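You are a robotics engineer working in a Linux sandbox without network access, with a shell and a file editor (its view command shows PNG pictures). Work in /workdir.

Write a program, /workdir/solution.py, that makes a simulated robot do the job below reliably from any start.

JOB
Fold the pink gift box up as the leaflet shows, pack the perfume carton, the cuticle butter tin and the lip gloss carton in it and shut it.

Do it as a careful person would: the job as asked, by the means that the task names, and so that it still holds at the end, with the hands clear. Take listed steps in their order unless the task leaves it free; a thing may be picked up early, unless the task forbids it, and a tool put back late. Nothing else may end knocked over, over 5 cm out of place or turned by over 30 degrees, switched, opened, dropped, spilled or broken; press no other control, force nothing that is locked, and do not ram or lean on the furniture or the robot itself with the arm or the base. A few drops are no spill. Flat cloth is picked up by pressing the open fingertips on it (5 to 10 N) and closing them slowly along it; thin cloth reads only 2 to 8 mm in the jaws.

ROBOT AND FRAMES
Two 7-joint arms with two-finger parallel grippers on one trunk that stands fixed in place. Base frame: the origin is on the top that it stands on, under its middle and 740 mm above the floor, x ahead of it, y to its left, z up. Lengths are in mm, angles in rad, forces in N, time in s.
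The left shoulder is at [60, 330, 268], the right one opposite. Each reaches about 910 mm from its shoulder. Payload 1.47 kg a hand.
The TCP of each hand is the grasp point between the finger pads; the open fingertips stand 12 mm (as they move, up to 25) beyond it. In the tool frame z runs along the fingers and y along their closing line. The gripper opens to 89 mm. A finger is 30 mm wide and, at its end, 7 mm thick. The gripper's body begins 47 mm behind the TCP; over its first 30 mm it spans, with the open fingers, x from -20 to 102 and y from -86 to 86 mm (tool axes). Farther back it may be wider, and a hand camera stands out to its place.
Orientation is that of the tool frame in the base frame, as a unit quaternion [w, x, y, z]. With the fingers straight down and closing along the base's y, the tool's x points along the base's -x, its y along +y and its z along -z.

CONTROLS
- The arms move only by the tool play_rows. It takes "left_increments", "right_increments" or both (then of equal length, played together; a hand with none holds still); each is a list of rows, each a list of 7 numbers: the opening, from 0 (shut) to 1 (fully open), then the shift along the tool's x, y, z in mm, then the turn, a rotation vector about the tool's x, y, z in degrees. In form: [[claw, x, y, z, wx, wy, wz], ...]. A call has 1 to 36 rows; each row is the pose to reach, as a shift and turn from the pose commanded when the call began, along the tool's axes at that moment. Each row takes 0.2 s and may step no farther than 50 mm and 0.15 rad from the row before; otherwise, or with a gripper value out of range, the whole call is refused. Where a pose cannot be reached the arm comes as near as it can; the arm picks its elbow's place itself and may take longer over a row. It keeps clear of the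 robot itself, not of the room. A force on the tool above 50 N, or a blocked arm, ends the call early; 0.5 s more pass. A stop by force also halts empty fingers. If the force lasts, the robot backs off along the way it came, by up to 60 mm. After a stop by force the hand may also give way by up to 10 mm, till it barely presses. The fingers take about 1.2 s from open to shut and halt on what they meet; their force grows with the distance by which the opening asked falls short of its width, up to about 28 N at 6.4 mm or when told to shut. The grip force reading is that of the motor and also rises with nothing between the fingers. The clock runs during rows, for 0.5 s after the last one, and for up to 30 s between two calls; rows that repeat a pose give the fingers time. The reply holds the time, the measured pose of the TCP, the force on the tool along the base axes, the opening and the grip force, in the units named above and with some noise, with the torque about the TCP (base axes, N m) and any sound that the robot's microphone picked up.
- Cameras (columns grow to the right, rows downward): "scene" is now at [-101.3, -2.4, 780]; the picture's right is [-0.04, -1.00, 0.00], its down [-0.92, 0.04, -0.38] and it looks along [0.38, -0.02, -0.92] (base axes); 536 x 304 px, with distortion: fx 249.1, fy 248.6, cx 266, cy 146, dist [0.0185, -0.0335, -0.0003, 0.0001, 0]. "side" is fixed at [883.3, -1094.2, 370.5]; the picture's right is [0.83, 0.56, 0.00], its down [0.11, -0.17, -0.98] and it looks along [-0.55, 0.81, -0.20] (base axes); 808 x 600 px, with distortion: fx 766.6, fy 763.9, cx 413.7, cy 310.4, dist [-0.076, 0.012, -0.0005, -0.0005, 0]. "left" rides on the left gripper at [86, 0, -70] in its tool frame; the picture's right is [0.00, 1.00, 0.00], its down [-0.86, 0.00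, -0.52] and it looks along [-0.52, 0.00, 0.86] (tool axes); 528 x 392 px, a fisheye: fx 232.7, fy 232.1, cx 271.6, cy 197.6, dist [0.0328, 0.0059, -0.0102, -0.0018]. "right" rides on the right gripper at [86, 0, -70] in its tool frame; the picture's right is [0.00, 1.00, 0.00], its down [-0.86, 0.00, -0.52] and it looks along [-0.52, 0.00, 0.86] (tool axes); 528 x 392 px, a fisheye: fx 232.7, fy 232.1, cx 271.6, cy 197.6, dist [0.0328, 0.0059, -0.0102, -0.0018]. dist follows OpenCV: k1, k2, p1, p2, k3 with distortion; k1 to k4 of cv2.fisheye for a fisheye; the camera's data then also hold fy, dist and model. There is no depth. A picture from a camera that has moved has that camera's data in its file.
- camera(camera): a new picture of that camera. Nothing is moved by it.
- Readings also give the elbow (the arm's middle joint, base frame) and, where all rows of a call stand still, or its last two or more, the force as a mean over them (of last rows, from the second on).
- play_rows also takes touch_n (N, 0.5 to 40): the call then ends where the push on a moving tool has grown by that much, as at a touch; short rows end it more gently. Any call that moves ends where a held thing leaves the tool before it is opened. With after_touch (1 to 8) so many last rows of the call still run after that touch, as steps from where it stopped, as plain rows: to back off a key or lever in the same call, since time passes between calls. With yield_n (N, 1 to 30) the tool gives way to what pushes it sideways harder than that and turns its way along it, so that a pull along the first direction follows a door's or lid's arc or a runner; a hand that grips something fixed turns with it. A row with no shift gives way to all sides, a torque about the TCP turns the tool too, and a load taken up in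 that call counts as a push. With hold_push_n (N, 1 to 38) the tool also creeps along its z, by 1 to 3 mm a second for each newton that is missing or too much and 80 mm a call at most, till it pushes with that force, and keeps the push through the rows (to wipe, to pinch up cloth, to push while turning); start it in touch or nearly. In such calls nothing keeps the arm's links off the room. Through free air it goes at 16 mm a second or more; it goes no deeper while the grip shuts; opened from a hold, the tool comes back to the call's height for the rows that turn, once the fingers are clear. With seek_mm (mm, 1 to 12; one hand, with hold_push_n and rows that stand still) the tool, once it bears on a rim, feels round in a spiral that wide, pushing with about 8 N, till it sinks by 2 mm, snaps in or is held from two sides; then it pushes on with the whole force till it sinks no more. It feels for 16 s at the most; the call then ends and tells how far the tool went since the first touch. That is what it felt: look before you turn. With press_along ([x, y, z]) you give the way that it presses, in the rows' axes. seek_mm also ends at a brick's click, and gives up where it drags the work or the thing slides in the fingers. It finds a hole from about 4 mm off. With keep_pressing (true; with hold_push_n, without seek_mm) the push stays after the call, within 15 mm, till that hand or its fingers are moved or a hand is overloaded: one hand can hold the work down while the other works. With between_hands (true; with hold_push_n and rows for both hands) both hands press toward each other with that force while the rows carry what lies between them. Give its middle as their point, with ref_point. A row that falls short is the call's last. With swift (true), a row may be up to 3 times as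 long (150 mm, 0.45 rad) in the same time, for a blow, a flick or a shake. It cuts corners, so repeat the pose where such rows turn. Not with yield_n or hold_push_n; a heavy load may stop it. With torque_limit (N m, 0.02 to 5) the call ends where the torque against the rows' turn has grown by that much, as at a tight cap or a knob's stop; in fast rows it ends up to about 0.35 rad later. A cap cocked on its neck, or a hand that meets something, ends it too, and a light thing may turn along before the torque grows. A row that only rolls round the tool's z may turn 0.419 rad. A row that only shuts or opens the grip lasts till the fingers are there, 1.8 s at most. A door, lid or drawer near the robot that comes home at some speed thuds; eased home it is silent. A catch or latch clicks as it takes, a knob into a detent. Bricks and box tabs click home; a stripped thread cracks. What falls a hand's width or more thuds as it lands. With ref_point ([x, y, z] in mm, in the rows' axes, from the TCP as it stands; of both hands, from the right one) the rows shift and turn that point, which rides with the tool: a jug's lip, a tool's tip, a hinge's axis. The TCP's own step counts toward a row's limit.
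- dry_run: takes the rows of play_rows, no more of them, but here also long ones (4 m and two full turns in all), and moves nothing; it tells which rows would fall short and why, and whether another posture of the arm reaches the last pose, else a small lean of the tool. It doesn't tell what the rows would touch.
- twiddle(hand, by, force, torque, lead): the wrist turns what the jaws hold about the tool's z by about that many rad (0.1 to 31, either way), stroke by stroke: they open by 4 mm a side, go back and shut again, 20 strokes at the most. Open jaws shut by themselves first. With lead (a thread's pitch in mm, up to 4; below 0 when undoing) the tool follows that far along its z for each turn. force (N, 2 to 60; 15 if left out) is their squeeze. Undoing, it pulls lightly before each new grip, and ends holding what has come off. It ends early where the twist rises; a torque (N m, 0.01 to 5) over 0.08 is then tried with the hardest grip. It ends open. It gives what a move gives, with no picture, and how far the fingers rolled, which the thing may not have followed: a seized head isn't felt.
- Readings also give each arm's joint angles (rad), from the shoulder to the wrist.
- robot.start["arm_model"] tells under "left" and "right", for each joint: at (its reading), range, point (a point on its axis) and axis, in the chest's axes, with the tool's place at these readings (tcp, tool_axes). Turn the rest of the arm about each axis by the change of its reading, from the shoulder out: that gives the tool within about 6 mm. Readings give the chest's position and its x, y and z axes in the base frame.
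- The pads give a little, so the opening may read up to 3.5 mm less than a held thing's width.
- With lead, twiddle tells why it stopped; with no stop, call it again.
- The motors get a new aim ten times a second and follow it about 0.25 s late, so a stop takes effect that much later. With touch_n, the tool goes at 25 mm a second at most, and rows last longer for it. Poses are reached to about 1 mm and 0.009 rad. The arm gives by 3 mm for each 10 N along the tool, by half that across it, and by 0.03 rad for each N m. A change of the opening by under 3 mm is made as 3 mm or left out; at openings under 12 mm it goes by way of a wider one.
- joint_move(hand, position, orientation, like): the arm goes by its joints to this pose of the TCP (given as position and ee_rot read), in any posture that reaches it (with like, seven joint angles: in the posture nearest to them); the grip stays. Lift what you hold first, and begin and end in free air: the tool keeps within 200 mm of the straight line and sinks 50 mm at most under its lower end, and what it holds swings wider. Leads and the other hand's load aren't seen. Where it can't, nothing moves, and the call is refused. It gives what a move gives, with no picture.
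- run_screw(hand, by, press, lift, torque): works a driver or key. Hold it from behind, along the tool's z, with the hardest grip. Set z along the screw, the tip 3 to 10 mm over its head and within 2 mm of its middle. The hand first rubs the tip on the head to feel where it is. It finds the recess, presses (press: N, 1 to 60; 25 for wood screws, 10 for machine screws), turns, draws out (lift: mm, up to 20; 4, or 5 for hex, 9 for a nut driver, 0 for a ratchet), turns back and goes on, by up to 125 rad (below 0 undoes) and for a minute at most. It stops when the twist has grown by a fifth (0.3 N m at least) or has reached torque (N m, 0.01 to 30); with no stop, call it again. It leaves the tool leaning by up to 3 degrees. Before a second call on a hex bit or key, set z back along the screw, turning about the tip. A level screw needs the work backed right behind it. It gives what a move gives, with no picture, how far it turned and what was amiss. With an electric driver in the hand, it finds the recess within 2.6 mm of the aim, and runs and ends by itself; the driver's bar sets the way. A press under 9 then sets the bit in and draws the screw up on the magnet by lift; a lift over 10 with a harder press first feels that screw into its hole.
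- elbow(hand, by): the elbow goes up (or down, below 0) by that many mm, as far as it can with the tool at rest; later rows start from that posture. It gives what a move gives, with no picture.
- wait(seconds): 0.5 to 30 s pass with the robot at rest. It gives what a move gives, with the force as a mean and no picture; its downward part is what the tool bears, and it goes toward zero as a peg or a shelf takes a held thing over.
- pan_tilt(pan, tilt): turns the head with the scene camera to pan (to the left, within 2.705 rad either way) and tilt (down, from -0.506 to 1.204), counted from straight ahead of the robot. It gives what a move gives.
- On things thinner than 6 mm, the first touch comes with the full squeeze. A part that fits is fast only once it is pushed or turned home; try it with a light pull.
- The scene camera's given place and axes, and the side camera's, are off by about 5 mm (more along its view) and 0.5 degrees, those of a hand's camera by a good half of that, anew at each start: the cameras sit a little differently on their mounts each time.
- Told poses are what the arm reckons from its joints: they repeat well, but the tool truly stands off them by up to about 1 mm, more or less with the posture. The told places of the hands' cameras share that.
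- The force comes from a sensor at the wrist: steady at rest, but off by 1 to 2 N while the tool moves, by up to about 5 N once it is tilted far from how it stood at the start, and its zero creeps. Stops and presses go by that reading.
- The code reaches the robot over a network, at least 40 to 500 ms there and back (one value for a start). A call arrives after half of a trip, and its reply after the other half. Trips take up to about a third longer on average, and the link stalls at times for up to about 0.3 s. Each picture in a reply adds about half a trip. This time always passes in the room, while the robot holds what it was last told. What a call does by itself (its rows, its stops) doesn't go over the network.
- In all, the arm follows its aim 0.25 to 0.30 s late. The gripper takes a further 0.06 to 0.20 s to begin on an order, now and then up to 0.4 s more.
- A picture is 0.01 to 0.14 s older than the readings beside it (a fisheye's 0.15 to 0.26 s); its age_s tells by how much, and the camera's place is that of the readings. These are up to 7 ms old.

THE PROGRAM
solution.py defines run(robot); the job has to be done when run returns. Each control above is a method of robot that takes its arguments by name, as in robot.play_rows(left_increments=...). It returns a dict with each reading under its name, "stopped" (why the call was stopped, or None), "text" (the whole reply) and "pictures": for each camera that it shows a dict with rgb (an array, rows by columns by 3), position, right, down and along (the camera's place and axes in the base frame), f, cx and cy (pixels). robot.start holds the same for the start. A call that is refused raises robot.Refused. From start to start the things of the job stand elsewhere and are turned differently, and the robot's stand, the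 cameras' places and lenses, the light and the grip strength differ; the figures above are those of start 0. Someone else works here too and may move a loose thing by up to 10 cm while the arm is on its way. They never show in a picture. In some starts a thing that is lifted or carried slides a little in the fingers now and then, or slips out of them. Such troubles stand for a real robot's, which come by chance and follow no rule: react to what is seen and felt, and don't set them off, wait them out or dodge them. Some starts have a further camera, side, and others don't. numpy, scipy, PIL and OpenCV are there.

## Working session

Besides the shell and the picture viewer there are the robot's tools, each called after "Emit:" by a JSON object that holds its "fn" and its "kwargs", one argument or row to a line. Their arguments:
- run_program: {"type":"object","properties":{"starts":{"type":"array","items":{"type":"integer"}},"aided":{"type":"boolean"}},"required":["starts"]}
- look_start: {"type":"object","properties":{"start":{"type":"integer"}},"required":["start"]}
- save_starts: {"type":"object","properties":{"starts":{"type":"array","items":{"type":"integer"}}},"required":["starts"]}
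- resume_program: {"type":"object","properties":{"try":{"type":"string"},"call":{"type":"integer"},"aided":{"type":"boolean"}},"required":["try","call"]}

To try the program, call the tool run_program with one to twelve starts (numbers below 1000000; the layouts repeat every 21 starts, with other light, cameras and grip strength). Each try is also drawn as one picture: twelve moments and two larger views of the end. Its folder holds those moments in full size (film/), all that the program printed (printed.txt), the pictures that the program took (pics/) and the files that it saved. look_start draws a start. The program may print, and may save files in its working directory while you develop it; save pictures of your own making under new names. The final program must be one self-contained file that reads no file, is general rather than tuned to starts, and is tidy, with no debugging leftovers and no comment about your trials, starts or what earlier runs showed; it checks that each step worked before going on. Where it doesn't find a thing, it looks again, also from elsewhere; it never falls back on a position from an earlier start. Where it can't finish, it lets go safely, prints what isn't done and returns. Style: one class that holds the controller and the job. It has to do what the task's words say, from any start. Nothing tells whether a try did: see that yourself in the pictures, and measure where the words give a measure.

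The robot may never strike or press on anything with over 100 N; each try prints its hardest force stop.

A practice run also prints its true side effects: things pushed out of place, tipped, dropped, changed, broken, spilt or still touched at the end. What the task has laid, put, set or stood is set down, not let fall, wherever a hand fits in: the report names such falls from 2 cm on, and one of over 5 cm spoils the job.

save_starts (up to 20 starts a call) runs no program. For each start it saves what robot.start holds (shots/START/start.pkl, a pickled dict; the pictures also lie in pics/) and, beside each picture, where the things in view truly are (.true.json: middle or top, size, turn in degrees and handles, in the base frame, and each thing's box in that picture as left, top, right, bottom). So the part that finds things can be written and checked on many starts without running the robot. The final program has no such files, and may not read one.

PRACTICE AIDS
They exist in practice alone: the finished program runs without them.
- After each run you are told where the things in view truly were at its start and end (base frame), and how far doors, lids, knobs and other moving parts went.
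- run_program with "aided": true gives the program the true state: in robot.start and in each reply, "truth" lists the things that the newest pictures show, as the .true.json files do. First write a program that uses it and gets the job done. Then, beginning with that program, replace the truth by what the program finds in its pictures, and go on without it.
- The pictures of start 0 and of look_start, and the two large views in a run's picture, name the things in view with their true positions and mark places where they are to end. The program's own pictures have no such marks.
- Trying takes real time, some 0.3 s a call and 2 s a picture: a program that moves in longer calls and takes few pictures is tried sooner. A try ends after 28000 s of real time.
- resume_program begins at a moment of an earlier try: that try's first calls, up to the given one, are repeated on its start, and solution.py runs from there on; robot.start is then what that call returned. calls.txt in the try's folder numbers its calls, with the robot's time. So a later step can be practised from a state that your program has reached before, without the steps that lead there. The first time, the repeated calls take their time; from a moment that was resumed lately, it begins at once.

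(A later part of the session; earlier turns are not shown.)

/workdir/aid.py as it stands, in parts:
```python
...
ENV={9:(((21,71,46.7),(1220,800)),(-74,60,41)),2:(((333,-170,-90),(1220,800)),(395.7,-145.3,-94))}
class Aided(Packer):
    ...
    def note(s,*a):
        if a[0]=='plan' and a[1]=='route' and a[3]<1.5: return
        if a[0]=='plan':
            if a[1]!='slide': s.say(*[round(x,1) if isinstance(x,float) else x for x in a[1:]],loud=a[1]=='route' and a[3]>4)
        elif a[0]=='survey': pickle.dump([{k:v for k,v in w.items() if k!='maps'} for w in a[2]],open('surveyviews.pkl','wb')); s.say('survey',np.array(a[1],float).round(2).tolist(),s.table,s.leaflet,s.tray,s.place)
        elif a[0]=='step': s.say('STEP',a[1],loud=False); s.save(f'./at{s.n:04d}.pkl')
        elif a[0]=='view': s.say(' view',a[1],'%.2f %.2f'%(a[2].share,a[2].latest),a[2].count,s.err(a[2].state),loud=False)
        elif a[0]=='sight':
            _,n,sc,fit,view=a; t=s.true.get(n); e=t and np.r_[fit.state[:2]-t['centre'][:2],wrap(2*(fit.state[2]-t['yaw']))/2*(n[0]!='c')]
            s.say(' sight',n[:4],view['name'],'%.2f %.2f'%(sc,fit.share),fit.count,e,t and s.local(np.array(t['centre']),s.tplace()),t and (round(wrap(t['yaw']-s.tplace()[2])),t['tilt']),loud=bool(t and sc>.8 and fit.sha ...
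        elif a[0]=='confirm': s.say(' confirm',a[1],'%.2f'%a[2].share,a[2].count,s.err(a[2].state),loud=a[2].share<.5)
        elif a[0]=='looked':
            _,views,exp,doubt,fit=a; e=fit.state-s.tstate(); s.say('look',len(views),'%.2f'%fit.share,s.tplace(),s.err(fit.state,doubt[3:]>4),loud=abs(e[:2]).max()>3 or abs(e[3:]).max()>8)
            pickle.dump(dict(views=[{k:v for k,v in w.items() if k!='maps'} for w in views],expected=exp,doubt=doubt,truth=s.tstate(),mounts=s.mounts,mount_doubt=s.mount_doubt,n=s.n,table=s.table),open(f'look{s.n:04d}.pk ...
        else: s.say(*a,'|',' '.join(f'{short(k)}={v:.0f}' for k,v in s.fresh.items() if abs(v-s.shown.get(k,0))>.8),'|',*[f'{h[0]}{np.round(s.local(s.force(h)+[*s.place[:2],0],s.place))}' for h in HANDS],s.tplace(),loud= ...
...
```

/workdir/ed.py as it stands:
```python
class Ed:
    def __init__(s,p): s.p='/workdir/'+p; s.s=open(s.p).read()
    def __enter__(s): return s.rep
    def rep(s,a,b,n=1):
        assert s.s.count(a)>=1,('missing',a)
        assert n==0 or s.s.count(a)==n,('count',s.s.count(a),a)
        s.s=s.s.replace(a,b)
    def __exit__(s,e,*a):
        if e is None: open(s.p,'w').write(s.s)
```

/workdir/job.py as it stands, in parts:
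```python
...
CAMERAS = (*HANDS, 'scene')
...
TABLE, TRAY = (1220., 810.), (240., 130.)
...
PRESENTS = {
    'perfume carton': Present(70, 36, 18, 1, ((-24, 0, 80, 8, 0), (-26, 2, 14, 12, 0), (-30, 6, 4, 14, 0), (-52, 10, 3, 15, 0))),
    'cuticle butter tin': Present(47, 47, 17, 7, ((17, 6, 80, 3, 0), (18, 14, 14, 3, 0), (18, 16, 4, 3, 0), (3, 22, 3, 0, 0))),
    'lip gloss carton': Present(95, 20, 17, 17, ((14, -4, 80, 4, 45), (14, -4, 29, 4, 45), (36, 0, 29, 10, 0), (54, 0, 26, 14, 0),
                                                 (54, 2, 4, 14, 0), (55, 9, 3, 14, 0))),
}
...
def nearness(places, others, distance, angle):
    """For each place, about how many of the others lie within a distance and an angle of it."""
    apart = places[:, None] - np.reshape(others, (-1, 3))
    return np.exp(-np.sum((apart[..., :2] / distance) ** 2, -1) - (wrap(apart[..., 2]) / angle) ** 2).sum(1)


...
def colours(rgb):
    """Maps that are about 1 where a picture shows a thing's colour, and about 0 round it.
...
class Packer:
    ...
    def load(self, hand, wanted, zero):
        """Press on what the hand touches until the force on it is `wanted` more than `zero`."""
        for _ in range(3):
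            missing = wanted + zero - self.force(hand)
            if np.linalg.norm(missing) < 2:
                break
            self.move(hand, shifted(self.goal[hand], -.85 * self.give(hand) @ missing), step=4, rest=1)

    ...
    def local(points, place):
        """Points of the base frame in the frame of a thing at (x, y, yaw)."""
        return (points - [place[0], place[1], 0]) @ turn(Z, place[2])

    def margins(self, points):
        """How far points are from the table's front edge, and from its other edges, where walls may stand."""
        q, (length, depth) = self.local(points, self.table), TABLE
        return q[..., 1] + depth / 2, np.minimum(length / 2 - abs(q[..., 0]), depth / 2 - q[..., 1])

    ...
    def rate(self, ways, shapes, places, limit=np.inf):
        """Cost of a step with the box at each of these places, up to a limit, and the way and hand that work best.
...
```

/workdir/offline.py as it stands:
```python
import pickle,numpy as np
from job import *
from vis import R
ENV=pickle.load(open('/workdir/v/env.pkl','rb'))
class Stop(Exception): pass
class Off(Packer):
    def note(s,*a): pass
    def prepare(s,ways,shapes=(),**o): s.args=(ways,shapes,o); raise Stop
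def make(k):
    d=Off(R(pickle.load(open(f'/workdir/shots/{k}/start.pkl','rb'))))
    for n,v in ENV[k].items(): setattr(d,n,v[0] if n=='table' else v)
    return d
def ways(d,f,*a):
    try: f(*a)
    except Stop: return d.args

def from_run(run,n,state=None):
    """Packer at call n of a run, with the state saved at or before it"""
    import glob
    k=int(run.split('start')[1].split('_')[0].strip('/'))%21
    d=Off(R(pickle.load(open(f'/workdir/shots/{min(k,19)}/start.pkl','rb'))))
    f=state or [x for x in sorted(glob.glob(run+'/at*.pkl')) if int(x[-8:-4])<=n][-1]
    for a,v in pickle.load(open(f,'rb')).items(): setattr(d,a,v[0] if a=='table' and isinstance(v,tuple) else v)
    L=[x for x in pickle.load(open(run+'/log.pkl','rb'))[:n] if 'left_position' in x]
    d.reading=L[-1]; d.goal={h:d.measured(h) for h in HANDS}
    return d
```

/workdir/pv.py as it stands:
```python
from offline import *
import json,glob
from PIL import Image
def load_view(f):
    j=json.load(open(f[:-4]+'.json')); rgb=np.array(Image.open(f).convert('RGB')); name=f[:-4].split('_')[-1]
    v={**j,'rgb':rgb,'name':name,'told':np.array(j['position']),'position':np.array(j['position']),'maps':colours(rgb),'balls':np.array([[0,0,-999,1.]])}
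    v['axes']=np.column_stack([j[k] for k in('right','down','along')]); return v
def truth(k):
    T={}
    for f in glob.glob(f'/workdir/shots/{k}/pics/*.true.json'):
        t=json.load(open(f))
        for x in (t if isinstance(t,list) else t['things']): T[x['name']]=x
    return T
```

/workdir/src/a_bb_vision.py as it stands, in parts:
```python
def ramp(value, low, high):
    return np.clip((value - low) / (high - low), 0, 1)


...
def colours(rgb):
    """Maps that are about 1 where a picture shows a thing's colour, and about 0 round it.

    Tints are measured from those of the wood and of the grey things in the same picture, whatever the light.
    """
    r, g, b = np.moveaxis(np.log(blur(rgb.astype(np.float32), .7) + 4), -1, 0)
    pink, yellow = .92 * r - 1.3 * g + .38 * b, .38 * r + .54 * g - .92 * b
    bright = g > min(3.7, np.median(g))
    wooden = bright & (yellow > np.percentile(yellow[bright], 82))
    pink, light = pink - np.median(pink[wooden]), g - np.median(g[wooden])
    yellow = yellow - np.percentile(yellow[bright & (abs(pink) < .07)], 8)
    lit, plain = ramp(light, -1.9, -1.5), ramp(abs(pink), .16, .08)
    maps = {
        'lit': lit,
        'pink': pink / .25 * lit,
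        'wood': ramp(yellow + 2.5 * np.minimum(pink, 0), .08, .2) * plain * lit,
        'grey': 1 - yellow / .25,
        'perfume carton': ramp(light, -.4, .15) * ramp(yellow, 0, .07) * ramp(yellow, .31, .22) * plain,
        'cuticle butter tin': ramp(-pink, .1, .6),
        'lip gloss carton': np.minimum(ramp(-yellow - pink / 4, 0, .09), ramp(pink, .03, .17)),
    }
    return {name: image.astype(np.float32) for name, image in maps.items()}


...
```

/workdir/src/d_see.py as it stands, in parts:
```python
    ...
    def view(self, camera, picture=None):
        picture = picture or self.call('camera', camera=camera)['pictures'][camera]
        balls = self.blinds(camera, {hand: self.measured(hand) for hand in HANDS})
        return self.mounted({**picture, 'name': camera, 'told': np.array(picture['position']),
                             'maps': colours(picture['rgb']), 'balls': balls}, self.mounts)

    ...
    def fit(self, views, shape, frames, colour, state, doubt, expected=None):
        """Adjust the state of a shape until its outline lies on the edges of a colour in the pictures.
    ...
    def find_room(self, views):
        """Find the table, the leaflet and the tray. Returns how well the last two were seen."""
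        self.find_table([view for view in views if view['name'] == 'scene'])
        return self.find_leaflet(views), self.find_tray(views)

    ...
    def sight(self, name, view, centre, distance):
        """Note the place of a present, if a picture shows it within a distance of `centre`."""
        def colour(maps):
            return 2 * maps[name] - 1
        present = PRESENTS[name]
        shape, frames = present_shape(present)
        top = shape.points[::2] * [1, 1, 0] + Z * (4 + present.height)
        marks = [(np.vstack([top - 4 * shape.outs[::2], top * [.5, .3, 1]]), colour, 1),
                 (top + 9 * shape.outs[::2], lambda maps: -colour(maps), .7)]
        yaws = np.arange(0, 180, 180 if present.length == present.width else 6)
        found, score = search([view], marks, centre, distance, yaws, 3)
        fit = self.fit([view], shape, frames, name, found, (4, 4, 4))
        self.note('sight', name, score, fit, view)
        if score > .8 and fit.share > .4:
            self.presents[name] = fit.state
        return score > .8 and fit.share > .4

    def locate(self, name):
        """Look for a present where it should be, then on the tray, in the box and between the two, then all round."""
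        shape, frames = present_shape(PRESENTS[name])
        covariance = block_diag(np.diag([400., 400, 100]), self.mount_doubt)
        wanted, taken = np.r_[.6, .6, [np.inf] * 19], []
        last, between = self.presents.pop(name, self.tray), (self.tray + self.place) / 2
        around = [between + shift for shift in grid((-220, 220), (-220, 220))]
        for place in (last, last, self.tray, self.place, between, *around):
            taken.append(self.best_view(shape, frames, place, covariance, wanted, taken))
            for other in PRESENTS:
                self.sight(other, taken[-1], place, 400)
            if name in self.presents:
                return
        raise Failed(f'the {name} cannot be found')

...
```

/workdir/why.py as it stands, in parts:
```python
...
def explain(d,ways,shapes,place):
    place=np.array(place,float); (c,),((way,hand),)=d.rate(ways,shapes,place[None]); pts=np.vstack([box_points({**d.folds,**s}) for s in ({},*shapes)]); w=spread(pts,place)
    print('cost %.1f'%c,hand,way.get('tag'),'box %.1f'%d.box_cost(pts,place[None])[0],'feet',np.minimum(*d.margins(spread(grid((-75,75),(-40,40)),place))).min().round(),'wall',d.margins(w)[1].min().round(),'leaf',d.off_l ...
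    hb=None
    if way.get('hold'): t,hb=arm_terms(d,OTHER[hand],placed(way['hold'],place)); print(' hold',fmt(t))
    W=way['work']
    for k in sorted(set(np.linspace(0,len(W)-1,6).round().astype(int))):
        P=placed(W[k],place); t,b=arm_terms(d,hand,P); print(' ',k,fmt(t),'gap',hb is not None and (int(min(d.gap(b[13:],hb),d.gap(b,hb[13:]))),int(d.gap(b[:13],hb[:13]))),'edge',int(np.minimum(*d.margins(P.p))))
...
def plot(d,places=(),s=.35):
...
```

```bash
cd /workdir && python - <<'E'
from ed import Ed
with Ed('src/d_see.py') as rep:
    rep('''        """Note the place of a present, if a picture shows it within a distance of `centre`."""''','''        """Whether a picture has a present's colour within a distance of `centre`. If its outline is clear, note its place."""''')
    rep("""        if score > .8 and fit.share > .4:
            self.presents[name] = fit.state
        return score > .8 and fit.share > .4
""","""        if score > .7 and fit.share > .45:
            self.presents[name] = fit.state
        return score > .7
""")
with Ed('src/a_bb_vision.py') as rep:
    rep("ramp(-pink, .1, .6)","ramp(-pink, .1, .4)")
with Ed('aid.py') as rep:
    rep("sc>.8 and fit.share>.4","sc>.7 and fit.share>.45")
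E
python build.py; cat > t.py <<'E'
from pv import *
import time
np.set_printoptions(precision=1,suppress=True,linewidth=200)
# false positives and misses over many pictures
res=[]
for run,k in (('060_start9',9),('063_start0',0),('063_start2',2),('063_start9',9),('070_start1',1),('070_start3',3),('070_start10',10),('070_start16',16)):
    T=truth(k); d=make(k)
    class N(Off):
        def note(s,_,n,sc,fit,view):
            t=T[n]; e=np.linalg.norm(fit.state[:2]-t['centre'][:2]); 
            if sc>.7 and fit.share>.45: res.append(e); e>8 and print(f,n,'%.2f %.2f'%(sc,fit.share),fit.count,fit.state,e.round())
    d.__class__=N
    if run[:3]=='060': continue
    for f in sorted(glob.glob(f'runs/{run}/pics/*t.png'))[::1 if run[:3]=='070' else 3]:
        v=load_view(f)
        for n in PRESENTS: d.sight(n,v,d.tray,400)
print(len(res),np.percentile(res,[50,90,99]))
E
python t.py; (python dry.py 0 1 2 3 4 5 6 > v/dry1.txt &  python dry.py 8 9 10 11 13 14 16 > v/dry2.txt; wait); cat v/dry1.txt v/dry2.txt
```

```text
runs/063_start0/pics/035_left.png perfume carton 1.16 0.55 34 [ -79.4 -134.   146. ] 493.0
runs/063_start0/pics/058_right.png lip gloss carton 1.02 0.86 33 [252.4 300.4 175.2] 9.0
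runs/063_start0/pics/108_left.png lip gloss carton 0.98 0.61 24 [250.3 284.7 162.2] 24.0
runs/063_start0/pics/137_right.png lip gloss carton 1.25 0.50 28 [293.  245.1 101.6] 78.0
runs/063_start0/pics/167_left.png lip gloss carton 1.19 0.57 17 [251.4 282.1 169.2] 27.0
runs/063_start0/pics/235_right.png lip gloss carton 1.14 0.86 24 [252.6 292.9 174.9] 17.0
runs/063_start0/pics/255_left.png lip gloss carton 1.15 0.65 13 [254.6 280.2 169.2] 29.0
runs/063_start0/pics/278_left.png perfume carton 1.01 0.61 27 [ -85.9 -136.3  144.1] 499.0
runs/063_start0/pics/296_right.png cuticle butter tin 0.74 0.72 14 [241.2 141.2   0. ] 20.0
runs/063_start0/pics/317_right.png perfume carton 0.94 0.46 42 [ 76.2 238.7 144.2] 166.0
runs/063_start0/pics/317_right.png cuticle butter tin 0.70 0.59 13 [238.9 144.2  -0. ] 17.0
runs/063_start0/pics/333_right.png cuticle butter tin 1.06 0.82 18 [239.  141.6   0. ] 19.0
runs/063_start0/pics/496_right.png lip gloss carton 1.12 0.88 38 [242.1 299.9 173. ] 11.0
runs/063_start0/pics/644_left.png cuticle butter tin 1.69 0.83 20 [237.7 152.1   0.1] 9.0
runs/063_start2/pics/000_left.png perfume carton 1.29 0.61 42 [ 447.9 -410.7  118.2] 295.0
runs/063_start2/pics/030_right.png perfume carton 1.42 0.89 42 [ 183.1 -535.3   98. ] 11.0
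runs/063_start2/pics/030_right.png cuticle butter tin 1.31 0.89 32 [ 107.7 -533.9   -0. ] 22.0
runs/063_start2/pics/030_right.png lip gloss carton 1.39 0.80 46 [ 248.6 -497.2   98.4] 42.0
runs/063_start2/pics/054_right.png perfume carton 1.13 0.50 42 [  22.  -211.2   38.4] 373.0
runs/063_start2/pics/054_right.png cuticle butter tin 1.31 0.89 32 [ 118.  -550.4   -0. ] 12.0
runs/063_start2/pics/157_right.png perfume carton 0.83 0.46 42 [ -15.4 -286.9   90.3] 328.0
runs/063_start2/pics/207_right.png perfume carton 0.87 0.50 42 [ 140.1 -167.3   85.1] 381.0
runs/063_start2/pics/286_right.png cuticle butter tin 1.25 0.89 32 [ 114.1 -530.4    0. ] 27.0
runs/063_start2/pics/313_left.png cuticle butter tin 0.71 0.65 13 [ 120.5 -522.     0. ] 37.0
runs/063_start2/pics/534_right.png perfume carton 1.50 0.85 42 [ 183.2 -535.    97.5] 11.0
runs/063_start2/pics/534_right.png cuticle butter tin 0.86 0.50 32 [ 114.4 -542.4    0. ] 15.0
runs/063_start2/pics/534_right.png lip gloss carton 1.56 0.74 46 [ 249.1 -497.4   96.5] 41.0
runs/063_start2/pics/639_left.png perfume carton 1.47 0.67 42 [ 195.2 -538.8   96.5] 12.0
runs/063_start2/pics/639_left.png cuticle butter tin 1.24 0.89 32 [ 125.7 -530.4   -0. ] 32.0
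runs/063_start2/pics/639_left.png lip gloss carton 1.28 0.78 46 [ 268.2 -506.2   98.6] 34.0
runs/063_start9/pics/018_right.png lip gloss carton 1.11 0.82 30 [557.2 176.8 110.6] 16.0
runs/063_start9/pics/090_left.png perfume carton 1.16 0.52 42 [432.4 -12.8  43.6] 186.0
runs/063_start9/pics/123_right.png cuticle butter tin 1.34 0.89 32 [422.6 110.1   0. ] 18.0
runs/063_start9/pics/153_right.png perfume carton 1.50 0.87 42 [492.2 153.6 114.6] 14.0
runs/063_start9/pics/153_right.png cuticle butter tin 1.68 0.83 20 [421.5 121.7   0.1] 11.0
runs/063_start9/pics/238_left.png lip gloss carton 1.29 0.64 32 [565.1 176.6 115.4] 11.0
runs/063_start9/pics/262_right.png cuticle butter tin 0.75 0.67 14 [430.3 101.1  -0. ] 24.0
runs/063_start9/pics/293_left.png lip gloss carton 1.14 0.92 46 [565.2 178.7 114.9] 9.0
runs/063_start9/pics/324_left.png perfume carton 1.06 0.48 17 [462.9 -79.9 151.9] 242.0
runs/070_start1/pics/016_right.png perfume carton 1.04 0.54 42 [ -80.1 -124.4   86.7] 476.0
runs/070_start1/pics/023_right.png perfume carton 1.03 0.50 42 [319.3 210.8 107.5] 86.0
runs/070_start1/pics/023_right.png lip gloss carton 1.25 0.50 46 [238.6 158.3  18.3] 24.0
runs/070_start1/pics/049_left.png cuticle butter tin 1.23 0.75 20 [208.5 293.5   0. ] 13.0
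runs/070_start1/pics/070_right.png perfume carton 1.63 0.85 42 [245.9 233.6  20.1] 10.0
runs/070_start1/pics/070_right.png cuticle butter tin 1.70 0.89 32 [217.7 306.4   0.3] 10.0
runs/070_start1/pics/076_right.png perfume carton 1.62 0.76 42 [243.9 232.4  20.2] 8.0
runs/070_start1/pics/076_right.png cuticle butter tin 1.69 0.89 32 [217.7 304.7  -0. ] 10.0
runs/070_start3/pics/000_left.png perfume carton 1.22 0.54 42 [ 496.5 -504.5  126.2] 296.0
runs/070_start3/pics/014_left.png perfume carton 1.48 0.84 40 [ 210.7 -546.2  115.5] 10.0
runs/070_start3/pics/014_left.png cuticle butter tin 0.72 0.78 14 [ 279.5 -504.5   -0. ] 15.0
runs/070_start3/pics/014_left.png lip gloss carton 1.14 0.76 46 [ 161.9 -554.5  115. ] 36.0
runs/070_start3/pics/018_left.png cuticle butter tin 1.27 0.87 26 [ 271.5 -511.7   -0. ] 9.0
runs/070_start3/pics/026_left.png perfume carton 1.00 0.54 42 [  -4.5 -283.1   37.1] 342.0
runs/070_start3/pics/037_right.png lip gloss carton 1.09 0.85 22 [ 151.5 -565.9  104.9] 21.0
runs/070_start3/pics/038_left.png perfume carton 1.23 0.57 42 [ 419.1 -150.7  101.8] 457.0
runs/070_start3/pics/065_right.png lip gloss carton 1.43 0.50 18 [ 130.3 -566.3  114.8] 22.0
runs/070_start10/pics/000_right.png cuticle butter tin 1.43 0.86 25 [447.5  93.1  -0. ] 10.0
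runs/070_start10/pics/018_left.png perfume carton 1.06 0.53 26 [   4.9 -223.4  125.9] 475.0
runs/070_start10/pics/027_right.png lip gloss carton 1.62 0.64 46 [307.   46.7 109.5] 9.0
runs/070_start10/pics/042_left.png lip gloss carton 1.65 0.58 29 [306.1  46.9 110. ] 9.0
runs/070_start10/pics/061_left.png cuticle butter tin 1.70 0.89 32 [441.6 108.9  -0.1] 9.0
runs/070_start10/pics/064_left.png lip gloss carton 1.07 0.88 46 [310.8  65.1 108.8] 11.0
runs/070_start16/pics/000_right.png perfume carton 1.65 0.80 37 [ 203.9 -533.8  167. ] 8.0
runs/070_start16/pics/000_right.png lip gloss carton 1.59 0.72 32 [ 218.9 -469.3  165.9] 11.0
runs/070_start16/pics/015_left.png perfume carton 1.59 0.90 36 [ 220.5 -529.   162.5] 9.0
runs/070_start16/pics/015_left.png cuticle butter tin 1.39 0.80 16 [ 203.5 -591.     0. ] 22.0
runs/070_start16/pics/015_left.png lip gloss carton 1.09 0.84 46 [ 236.3 -462.8  166.3] 8.0
runs/070_start16/pics/028_left.png perfume carton 1.08 0.57 33 [ 429.8 -266.1   95.7] 344.0
runs/070_start16/pics/035_right.png perfume carton 1.44 0.74 42 [ 208.7 -544.2  168.3] 13.0
runs/070_start16/pics/035_right.png cuticle butter tin 1.30 0.89 32 [ 188.2 -602.7    0. ] 9.0
runs/070_start16/pics/035_right.png lip gloss carton 1.07 0.80 46 [ 218.4 -440.7  166.4] 25.0
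runs/070_start16/pics/048_right.png perfume carton 1.08 0.54 42 [ -12.5 -141.8   88.6] 450.0
runs/070_start16/pics/073_right.png cuticle butter tin 1.68 0.89 32 [ 199.8 -605.1   -0.1] 8.0
190 [  6.5  41.2 477.5]
0 F:tddt0.8l[197. -155. 150.] T:c0.1r[200. -140. -165.] B:c0.0r[200. -116. -157.] f+:c0.0l[260. -160.  90.] b+:c0.3l[280. -160.  75.] f-:c0.0r[280. -240.  90.] b-:0.0r L:0.0r R:c0.0r[260. -180.  90.] tip:c0.4r[260. -120.  60.] L:c0.1l[280. -200.  90.] R:c0.4l[260. -140.  75.] CT:c0.0r[260. -100.  90.] W:c0.1l[260. -40.  0.] W:c0.2r[280. -280.  90.] S:c0.1r[280. -180.  90.] P:0.0r
1 F:tdtd0.6l[202. -112. 156.] T:cc2.0r[212. -188. -180.] B:c2.8r[140. -60. -150.] f+:c0.1l[240. -140.  90.] b+:c2.2l[200. -40. 30.] f-:c0.4r[200. -220. 135.] b-:0.4r L:c1.3r[220. -300.  90.] R:c0.1r[220. -160. 105.] tip:c0.2r[220. -100. -120.] L:c1.0l[240. -180.  90.] R:c1.1l[240. -120.  75.] CT:0.7r W:c0.6r[200. -100. -30.] W:c0.2r[200. -160. -180.] S:c0.5r[200. -100. -165.] P:0.0l
2 F:ttttddt2.4l[173. -59. -221.] T:c0.2r[160.  80. -165.] B:c3.0r[176.  56. -157.] f+:c0.5l[280. -220.  90.] b+:c0.9l[288. -228.  82.] f-:c0.7r[280. -220.  90.] b-:c0.3r[280. -160.  90.] L:c0.4r[272. -152.  98.] R:c0.4r[248. -136.  90.] tip:c0.3r[260. -100.  75.] L:c0.3l[260. -340.  75.] R:c1.3l[252. -316.  83.] CT:c0.2r[280. -120.  90.] W:c1.3l[260. -340.  60.] W:c0.3r[260. -340.  75.] S:c0.4r[280. -200.  75.] P:0.0l
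3 F:ttttdtddtt4.0l[161. -56. -221.] T:c0.2r[160. 100. -165.] B:c5.1r[184. 124. -165.] f+:c1.0l[240. -120.  75.] b+:c1.2l[180. 160.  0.] f-:c1.2r[400. 200.  0.] b-:c0.7l[420. 180. 30.] L:c1.4r[440. 180. 15.] R:c0.3r[220. -160. 105.] tip:c0.1r[260. -160. -180.] L:c0.6l[280. -220.  90.] R:c2.6l[260. -280.  90.] CT:c0.4r[260. -100.  90.] W:c1.7l[280. -320.  75.] W:0.6r S:c0.5r[280. -200.  75.] P:0.0l
4 F:tddtttddtd2.8l[159. -106. -210.] T:c0.3r[160.  80. -165.] B:c6.8r[160.  56. -157.] f+:c0.4l[260. -200.  90.] b+:c3.2r[140. -200. 165.] f-:c1.3r[140. -200. 150.] b-:1.2r L:c0.6r[200. -240. 135.] R:c0.2r[220. -160. 105.] tip:c0.1r[260. -200. 165.] L:c0.5l[280. -240.  90.] R:c3.1l[260. -300.  90.] CT:c0.1r[260. -200. 165.] W:c1.2l[280. -320.  60.] W:c0.4r[260. -320.  75.] S:c0.5r[280. -200.  75.] P:0.0l
5 F:td0.2l[216. -82. 138.] T:c0.1r[220. -80. -165.] B:c0.0r[212. -80. -157.] f+:c0.0l[260. -160.  90.] b+:c0.1l[280. -180.  75.] f-:c0.0r[300. -180.  90.] b-:0.0r L:0.0r R:0.1r tip:c0.1r[260. -200. 165.] L:c0.0l[280. -180.  75.] R:0.3l CT:c0.0r[300. -140.  90.] W:c0.1l[260. -40.  0.] W:c0.0r[300. -280.  90.] S:c0.0r[300. -200.  90.] P:0.0r
6 F:tdtd0.7l[201. -141. 146.] T:c4.8r[260. -80. 105.] B:c4.9r[284. -80. 105.] f+:c0.0l[268. -56. 97.] b+:c0.0l[240. -20. 75.] f-:c0.0r[200. 80. 90.] b-:c0.0r[240. 20. 105.] L:c0.0r[248. 44. 97.] R:0.4r tip:0.0r L:c0.2l[240. 20. 75.] R:c0.8l[240. -20. 90.] CT:0.1r W:c0.2r[260. -100. -30.] W:c0.2r[220. -140. -165.] S:c0.4r[204. -116. -165.] P:0.0l
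8 F:tt0.5r[180. 51. 35.] T:c0.1l[180. -60. -15.] B:c1.5l[172. -60. -23.] f+:c0.6r[220. -40.  0.] b+:c0.3l[180. 180. 15.] f-:c0.2r[240. 160. 90.] b-:c1.5r[248. 184. 98.] L:0.7r R:c0.5r[240. 80. 105.] tip:0.1l L:c3.5l[240. 80. 75.] R:c0.0l[248. 104. 83.] CT:0.4l W:c0.1l[220. 160.  0.] W:c0.6r[220. 20. 165.] S:c0.9r[200.  60. -150.] P:0.0l
9 F:tt0.0l[301. -80. 116.] T:c0.1l[240. -140.  0.] B:c0.7l[200. -120. -15.] f+:c0.1r[280. -100. -15.] b+:0.1r f-:c0.4l[360. -20.  0.] b-:c1.1l[384.  4. -8.] L:c0.3l[300. -80. -90.] R:c0.3r[220. -60. 120.] tip:c0.0r[260. -20. 105.] L:c0.1l[280. -40. 90.] R:0.7l CT:0.1r W:c0.1l[360. -60. 60.] W:c0.0r[280. -40. 150.] S:0.2r P:0.0r
10 F:tdtd0.6l[208. -145. 149.] T:c5.9r[200. -100. 105.] B!!:27.2r f+:c0.9l[192. -100.  97.] b+:c2.2r[180. -160. -180.] f-:0.6r b-:c0.2r[220. -120. -165.] L:0.2r R:c0.0r[220. -120. 105.] tip:c0.2r[280. -100. -165.] L:c2.5l[280. -100. 135.] R!!:163.2r CT:c0.1r[264. -108. 143.] W:c0.3r[280. -100. -30.] W:c0.1r[240. -140. -165.] S:c0.5r[216. -116. -165.] P:0.0l
11 F:tttttddtd1.8l[168. -52. -219.] T:c0.3r[160.  80. -165.] B:c4.3r[168.  56. -157.] f+:c2.6l[180. 140. -30.] b+:c2.6l[180. 140.  0.] f-:c0.7r[280. -60. 90.] b-:c0.4r[280. -120.  90.] L:c0.4r[272. -144.  98.] R:c0.3r[220. -160. 105.] tip:c0.1r[260. -200. 165.] L:c0.5r[320. -160. -90.] R:c2.5l[280. -300.  90.] CT:c0.3r[280. -120.  90.] W:c2.4l[280. -280. 105.] W:c0.3r[220. -240. 135.] S:c0.4r[280. -200.  75.] P:0.0l
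13 F:ddtd0.5l[193. -116. 152.] T:c0.4r[180. -160. -165.] B:c0.2r[160. -80. -150.] f+:c0.0l[240. -140.  90.] b+:c0.9l[248. -156.  82.] f-:c0.2r[220. -240. 135.] b-:0.3r L:c0.6r[240. -280.  90.] R:c0.0r[220. -140. 105.] tip:c0.4l[240. -100.  90.] L:c0.2l[240. -140.  90.] R:c0.4l[240. -100.  75.] CT:0.3r W:c0.7r[220. -80. -15.] W:c0.3r[200. -200. 150.] S:c0.2r[240. -140.  90.] P:0.0r
14 F:tdtttdtd1.7l[186. -26. -228.] T:c0.1r[180.  80. -165.] B:c2.4r[172.  56. -157.] f+:c2.8r[420. 140. -165.] b+:c1.7l[360. 120. -150.] f-:c2.0r[260.  20. -135.] b-:7.4l L:1.1r R:c0.8r[200. -200. 120.] tip:c0.1r[260. -200. 165.] L:c0.4l[280. -220.  90.] R:c2.2l[272. -204.  82.] CT:c0.2r[260. -100.  90.] W:c1.1l[280. -320.  60.] W:c0.3r[280. -280.  90.] S:c0.3r[280. -200.  75.] P:0.0l
16 F:ttttttd0.9r[217.  10. -349.] T:c0.1r[220. 140. -180.] B:c3.0r[200.  60. -165.] f+:c0.2r[440.  40. -180.] b+:c0.4r[480.  60. -180.] f-:c0.4l[360.  40. -180.] b-:c1.4l[340. -20. -150.] L:0.4r R:cc0.6r[240. -160.  90.] tip:c0.2r[260. -100.  75.] L:c0.1l[300. 20. 15.] R:c1.9l[200. 20. 15.] CT:c0.4r[260. -80. -15.] W:c0.7l[260. 120. -30.] W:c0.6r[260. -260.  90.] S:c0.6r[280. -200.  75.] P:0.0l
```

```bash
cd /workdir && python - <<'E'
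from ed import Ed
with Ed('src/d_see.py') as rep:
    rep("if score > .7 and fit.share > .45:","if score > 1.3 and fit.share > .45:")
    rep("self.sight(other, taken[-1], place, 400)","self.sight(other, taken[-1], place, 220)")
with Ed('aid.py') as rep:
    rep("sc>.7 and fit.share>.45","sc>1.3 and fit.share>.45")
E
python build.py; cat > mkenv.py <<'E'
from pv import *
np.set_printoptions(precision=0,suppress=True,linewidth=200)
E={}
for k in range(20):
    d=Off(R(pickle.load(open(f'/workdir/shots/{k}/start.pkl','rb')))); T=truth(k)
    b=T.get('pink gift box'); d.place=np.array([*b['centre'][:2],b['yaw']],float) if b else ENV[k]['place']
    fs=sorted(glob.glob(f'runs/*_start{k}/surveyviews.pkl'))
    if fs:
        V=pickle.load(open(fs[-1],'rb'))
        for v in V: v['maps']=colours(v['rgb'])
    else: V=[d.view(c,d.reading['pictures'][c]) for c in CAMERAS]
    d.find_room(V)
    if 'present tray' in T: t=T['present tray']; d.tray=np.array([*t['centre'][:2],t['yaw']+90.])
    E[k]=dict(place=d.place,table=(d.table,TABLE),leaflet=d.leaflet,tray=d.tray); print(k,bool(fs),d.table,d.leaflet,d.tray,d.place,'leaf in table',d.local(d.leaflet*[1,1,0],d.table)[:2],'box',d.local(d.place*[1,1,0],d.table)[:2],'robot',d.local(np.zeros(3),d.table)[:2])
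pickle.dump(E,open('v/env.pkl','wb'))
E
cp v/env.pkl v/env_old.pkl; python mkenv.py
```

```text
0 True [ -63. -128.   88.] [-100. -181.   83.] [241. 230.  84.] [ 195. -210.   90.] leaf in table [-54.  35.] box [ -75. -260.] robot [130. -60.]
1 True [ -60. -130.   90.] [ -97. -140.   91.] [233. 241. -70.] [ 188. -153.  104.] leaf in table [-10.  37.] box [ -23. -248.] robot [130. -60.]
2 True [ 340. -170.  270.] [ 393. -142.  266.] [ 177. -548.    7.] [ 100. -158.  -94.] leaf in table [-28.  53.] box [ -12. -240.] robot [-170. -340.]
3 True [ 340. -160.  270.] [ 385. -170.  271.] [ 214. -550.  206.] [  98. -140.  -87.] leaf in table [10. 45.] box [ -20. -242.] robot [-160. -340.]
4 False [ 340. -180.  270.] [ 393. -155.  278.] [ 212. -549.  203.] [ 102. -144.  -83.] leaf in table [-25.  53.] box [ -36. -238.] robot [-180. -340.]
5 False [ -50. -130.   90.] [-91. -31.  92.] [164. 190.  -8.] [ 210. -188.  116.] leaf in table [99. 41.] box [ -58. -260.] robot [130. -50.]
6 False [-49.   8.  44.] [-89.  29.  44.] [434.  50. 232.] [ 144. -140.   71.] leaf in table [-14.  43.] box [  35. -241.] robot [ 30. -40.]
7 False [191. 231. 284.] [ 343. -297.  267.] [  56. -556.  -84.] [  42. -169.  -84.] leaf in table [549.  25.] box [ 354. -239.] robot [ 180. -240.]
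8 False [-105.  136.   92.] [-139.   97.   88.] [128. 495.  19.] [162.  44.  72.] leaf in table [-37.  35.] box [-102. -264.] robot [-140. -100.]
9 True [-1. 85. 46.] [-77.  55.  41.] [496. 154.  25.] [ 184. -114.   56.] leaf in table [-74.  34.] box [ -13. -271.] robot [-60. -60.]
10 True [-57.  14.  45.] [-99.  31.  51.] [381.  81. 198.] [ 117. -132.   82.] leaf in table [-18.  42.] box [  19. -226.] robot [ 30. -50.]
11 False [ 340. -170.  270.] [ 393. -154.  270.] [ 165. -502.  185.] [ 103. -153.  -92.] leaf in table [-16.  53.] box [ -17. -237.] robot [-170. -340.]
12 False [ 338. -174.  269.] [ 369. -239.  253.] [ 108. -560.  118.] [ 119. -155.  -71.] leaf in table [64. 32.] box [ -17. -219.] robot [-170. -340.]
13 False [ -90. -110.   90.] [-139.  -13.   80.] [224. 266. 270.] [ 152. -106.  107.] leaf in table [97. 49.] box [   4. -242.] robot [110. -90.]
14 False [ 340. -160.  270.] [ 395. -161.  273.] [ 225. -518.  -42.] [ 113. -123.  -86.] leaf in table [ 1. 55.] box [ -37. -227.] robot [-160. -340.]
15 False [ -30. -140.   90.] [ -96. -111.   98.] [121. 189. 180.] [ 209. -132.  101.] leaf in table [29. 66.] box [   8. -239.] robot [140. -30.]
16 True [ 340. -160.  270.] [ 379. -251.  263.] [ 209. -542.   76.] [  87. -159. -102.] leaf in table [91. 39.] box [  -1. -253.] robot [-160. -340.]
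17 False [-127.  123.   88.] [-136.  170.   82.] [ 85. 503. 173.] [142.  83. 111.] leaf in table [46. 11.] box [ -33. -270.] robot [-120. -130.]
18 False [ 290. -230.  270.] [ 338. -169.  279.] [  82. -527.   19.] [  55. -163.  -84.] leaf in table [-61.  48.] box [ -67. -235.] robot [-230. -290.]
19 False [ 31. 374. 314.] [ 402. -163.  271.] [ 105. -560.  -59.] [ 112. -170.  -91.] leaf in table [ 645. -100.] box [ 450. -316.] robot [ 250. -280.]
```

```bash
cd /workdir && python - <<'E'
import pickle,numpy as np
E=pickle.load(open('v/env.pkl','rb'))
E[7]['table']=(np.array([290.,-235,270]),E[7]['table'][1]); E[19]['table']=(np.array([350.,-175,270]),E[7]['table'][1])
pickle.dump(E,open('v/env.pkl','wb'))
E
cat > t.py <<'E'
from why import *
import sys
np.set_printoptions(precision=0,suppress=True,linewidth=200)
ims=[]
for k in (10,6,4,3):
    d=make(k); d.folds.update(front=84,tuck=24)
    W,S,_=ways(d,d.fold_back)
    P=PLACES[(np.minimum(*d.margins(PLACES*[1,1,0]))>60)]
    c,ch=d.rate(W,S,P,30); o=np.argsort(c)[:400]; best=[]
    for i in o:
        if not best or nearness(P[i][None],np.array([P[j] for j in best]),80,40)[0]<.3: best.append(i)
    print('==',k,[(P[i],round(c[i],1)) for i in best[:4]])
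    explain(d,W,S,P[best[0]])
    ims.append(plot(d,[P[i] for i in best[:2]],.3))
cv2.imwrite('v/a.png',np.hstack(ims))
E
python t.py | cut -c1-200
```

```text
== 10 [(array([ 180., -140.,   90.]), np.float64(14.0)), (array([ 60.,  20., 225.]), np.float64(15.2)), (array([ 20., -80., 240.]), np.float64(18.7)), (array([  80., -140.,  345.]), np.float64(19.8))]
cost 14.0 right (1, 0, 203) box 4.2 feet 47.0 wall 359.0 leaf 65.0 tray 24.0
 hold p=[180.  64.  15.] strain=0.7 roll=149 wall=186 leaf=17 post=41 own=122 col=274 tray=9 cost=1.3
  0 p=[-124. -140.   31.] strain=0.5 roll=24 wall=304 leaf=7 post=64 own=179 col=380 tray=407 cost=8.5 gap (295, 273) edge 343
  7 p=[ -54. -140.  151.] strain=0.0 roll=45 wall=319 leaf=128 post=58 own=122 col=334 tray=360 cost=2.5 gap (218, 237) edge 293
  15 p=[ 104. -140.  229.] strain=1.5 roll=102 wall=187 leaf=296 post=101 own=85 col=315 tray=276 cost=1.6 gap (147, 168) edge 182
  22 p=[  14. -140.  126.] strain=0.0 roll=46 wall=319 leaf=145 post=55 own=94 col=323 tray=291 cost=1.0 gap (197, 191) edge 245
  30 p=[ 136. -140.  151.] strain=1.1 roll=109 wall=187 leaf=276 post=104 own=89 col=319 tray=208 cost=1.1 gap (131, 122) edge 160
  37 p=[ 185. -140.   81.] strain=1.9 roll=123 wall=253 leaf=277 post=99 own=111 col=331 tray=147 cost=1.9 gap (122, 94) edge 125
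== 6 [(array([280., -80., 105.]), np.float64(5.4)), (array([ 200., -120.,   90.]), np.float64(8.4)), (array([100.,  40., 210.]), np.float64(8.6)), (array([100., 140., 285.]), np.float64(9.5))]
cost 5.4 right (1, 55, 203) box 0.8 feet 27.0 wall 283.0 leaf 118.0 tray 16.0
 hold p=[227. 117.  15.] strain=1.7 roll=151 wall=174 leaf=-8 post=99 own=101 col=342 tray=91 cost=1.7
  0 p=[ -28. -106.   31.] strain=0.0 roll=45 wall=323 leaf=77 post=22 own=135 col=325 tray=331 cost=2.4 gap (259, 245) edge 308
  7 p=[ 40. -87. 151.] strain=0.0 roll=82 wall=313 leaf=181 post=24 own=124 col=270 tray=286 cost=1.0 gap (176, 199) edge 274
  15 p=[192. -47. 229.] strain=0.0 roll=129 wall=286 leaf=307 post=114 own=181 col=243 tray=215 cost=0.0 gap (96, 127) edge 197
  22 p=[106. -70. 126.] strain=0.0 roll=82 wall=308 leaf=183 post=32 own=133 col=256 tray=212 cost=0.4 gap (151, 147) edge 241
  30 p=[223. -38. 151.] strain=0.0 roll=132 wall=332 leaf=279 post=103 own=194 col=246 tray=132 cost=0.0 gap (78, 79) edge 182
  37 p=[270. -26.  81.] strain=0.0 roll=139 wall=341 leaf=268 post=87 own=223 col=258 tray=48 cost=0.0 gap (67, 40) edge 158
== 4 [(array([ 120., -100.,  225.]), np.float64(2.0)), (array([ 280., -180.,   90.]), np.float64(4.1)), (array([180., 120., 195.]), np.float64(7.9)), (array([160., -20., 210.]), np.float64(10.7))]
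cost 2.0 right (-1, 0, 155) box 0.2 feet 104.0 wall 337.0 leaf 32.0 tray 100.0
 hold p=[233.  13.  14.] strain=0.0 roll=64 wall=71 leaf=51 post=110 own=215 col=280 tray=403 cost=0.2
  0 p=[ 335. -315.   31.] strain=0.0 roll=-26 wall=290 leaf=27 post=197 own=189 col=553 tray=86 cost=0.5 gap (254, 258) edge 400
  7 p=[ 285. -265.  151.] strain=0.0 roll=-47 wall=286 leaf=126 post=189 own=134 col=467 tray=193 cost=0.0 gap (251, 219) edge 350
  15 p=[ 174. -154.  229.] strain=0.4 roll=-102 wall=159 leaf=268 post=177 own=99 col=336 tray=298 cost=0.4 gap (129, 160) edge 239
  22 p=[ 237. -217.  126.] strain=0.0 roll=-48 wall=278 leaf=134 post=187 own=108 col=453 tray=173 cost=0.0 gap (208, 171) edge 302
  30 p=[ 151. -131.  151.] strain=0.1 roll=-108 wall=179 leaf=244 post=116 own=103 col=312 tray=303 cost=0.1 gap (109, 113) edge 216
  37 p=[117. -97.  81.] strain=0.6 roll=-121 wall=277 leaf=237 post=51 own=126 col=276 tray=294 cost=0.7 gap (103, 86) edge 181
== 3 [(array([140., -60., 210.]), np.float64(2.2)), (array([180., 140., 195.]), np.float64(2.8)), (array([ 280., -180.,   90.]), np.float64(3.3)), (array([ 120., -100.,  315.]), np.float64(7.6))]
cost 2.2 right (-1, 0, 203) box 0.9 feet 120.0 wall 356.0 leaf 22.0 tray 130.0
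 hold p=[317.  42.  15.] strain=0.0 roll=69 wall=88 leaf=24 post=174 own=246 col=287 tray=413 cost=0.6
  0 p=[ 292. -323.   31.] strain=0.0 roll=-32 wall=306 leaf=55 post=201 own=138 col=549 tray=45 cost=0.1 gap (258, 273) edge 357
  7 p=[ 257. -262.  151.] strain=0.0 roll=-61 wall=252 leaf=145 post=189 own=100 col=465 tray=176 cost=0.0 gap (237, 237) edge 321
  15 p=[ 178. -126.  229.] strain=0.0 roll=-119 wall=165 leaf=268 post=161 own=126 col=305 tray=310 cost=0.0 gap (106, 168) edge 243
  22 p=[ 223. -203.  126.] strain=0.8 roll=-63 wall=236 leaf=146 post=187 own=91 col=436 tray=166 cost=0.8 gap (199, 191) edge 287
  30 p=[162. -99. 151.] strain=0.0 roll=-124 wall=203 leaf=241 post=98 own=130 col=277 tray=308 cost=0.0 gap (81, 122) edge 227
  37 p=[138. -56.  81.] strain=0.0 roll=-134 wall=314 leaf=228 post=37 own=148 col=232 tray=301 cost=0.3 gap (69, 94) edge 202
```

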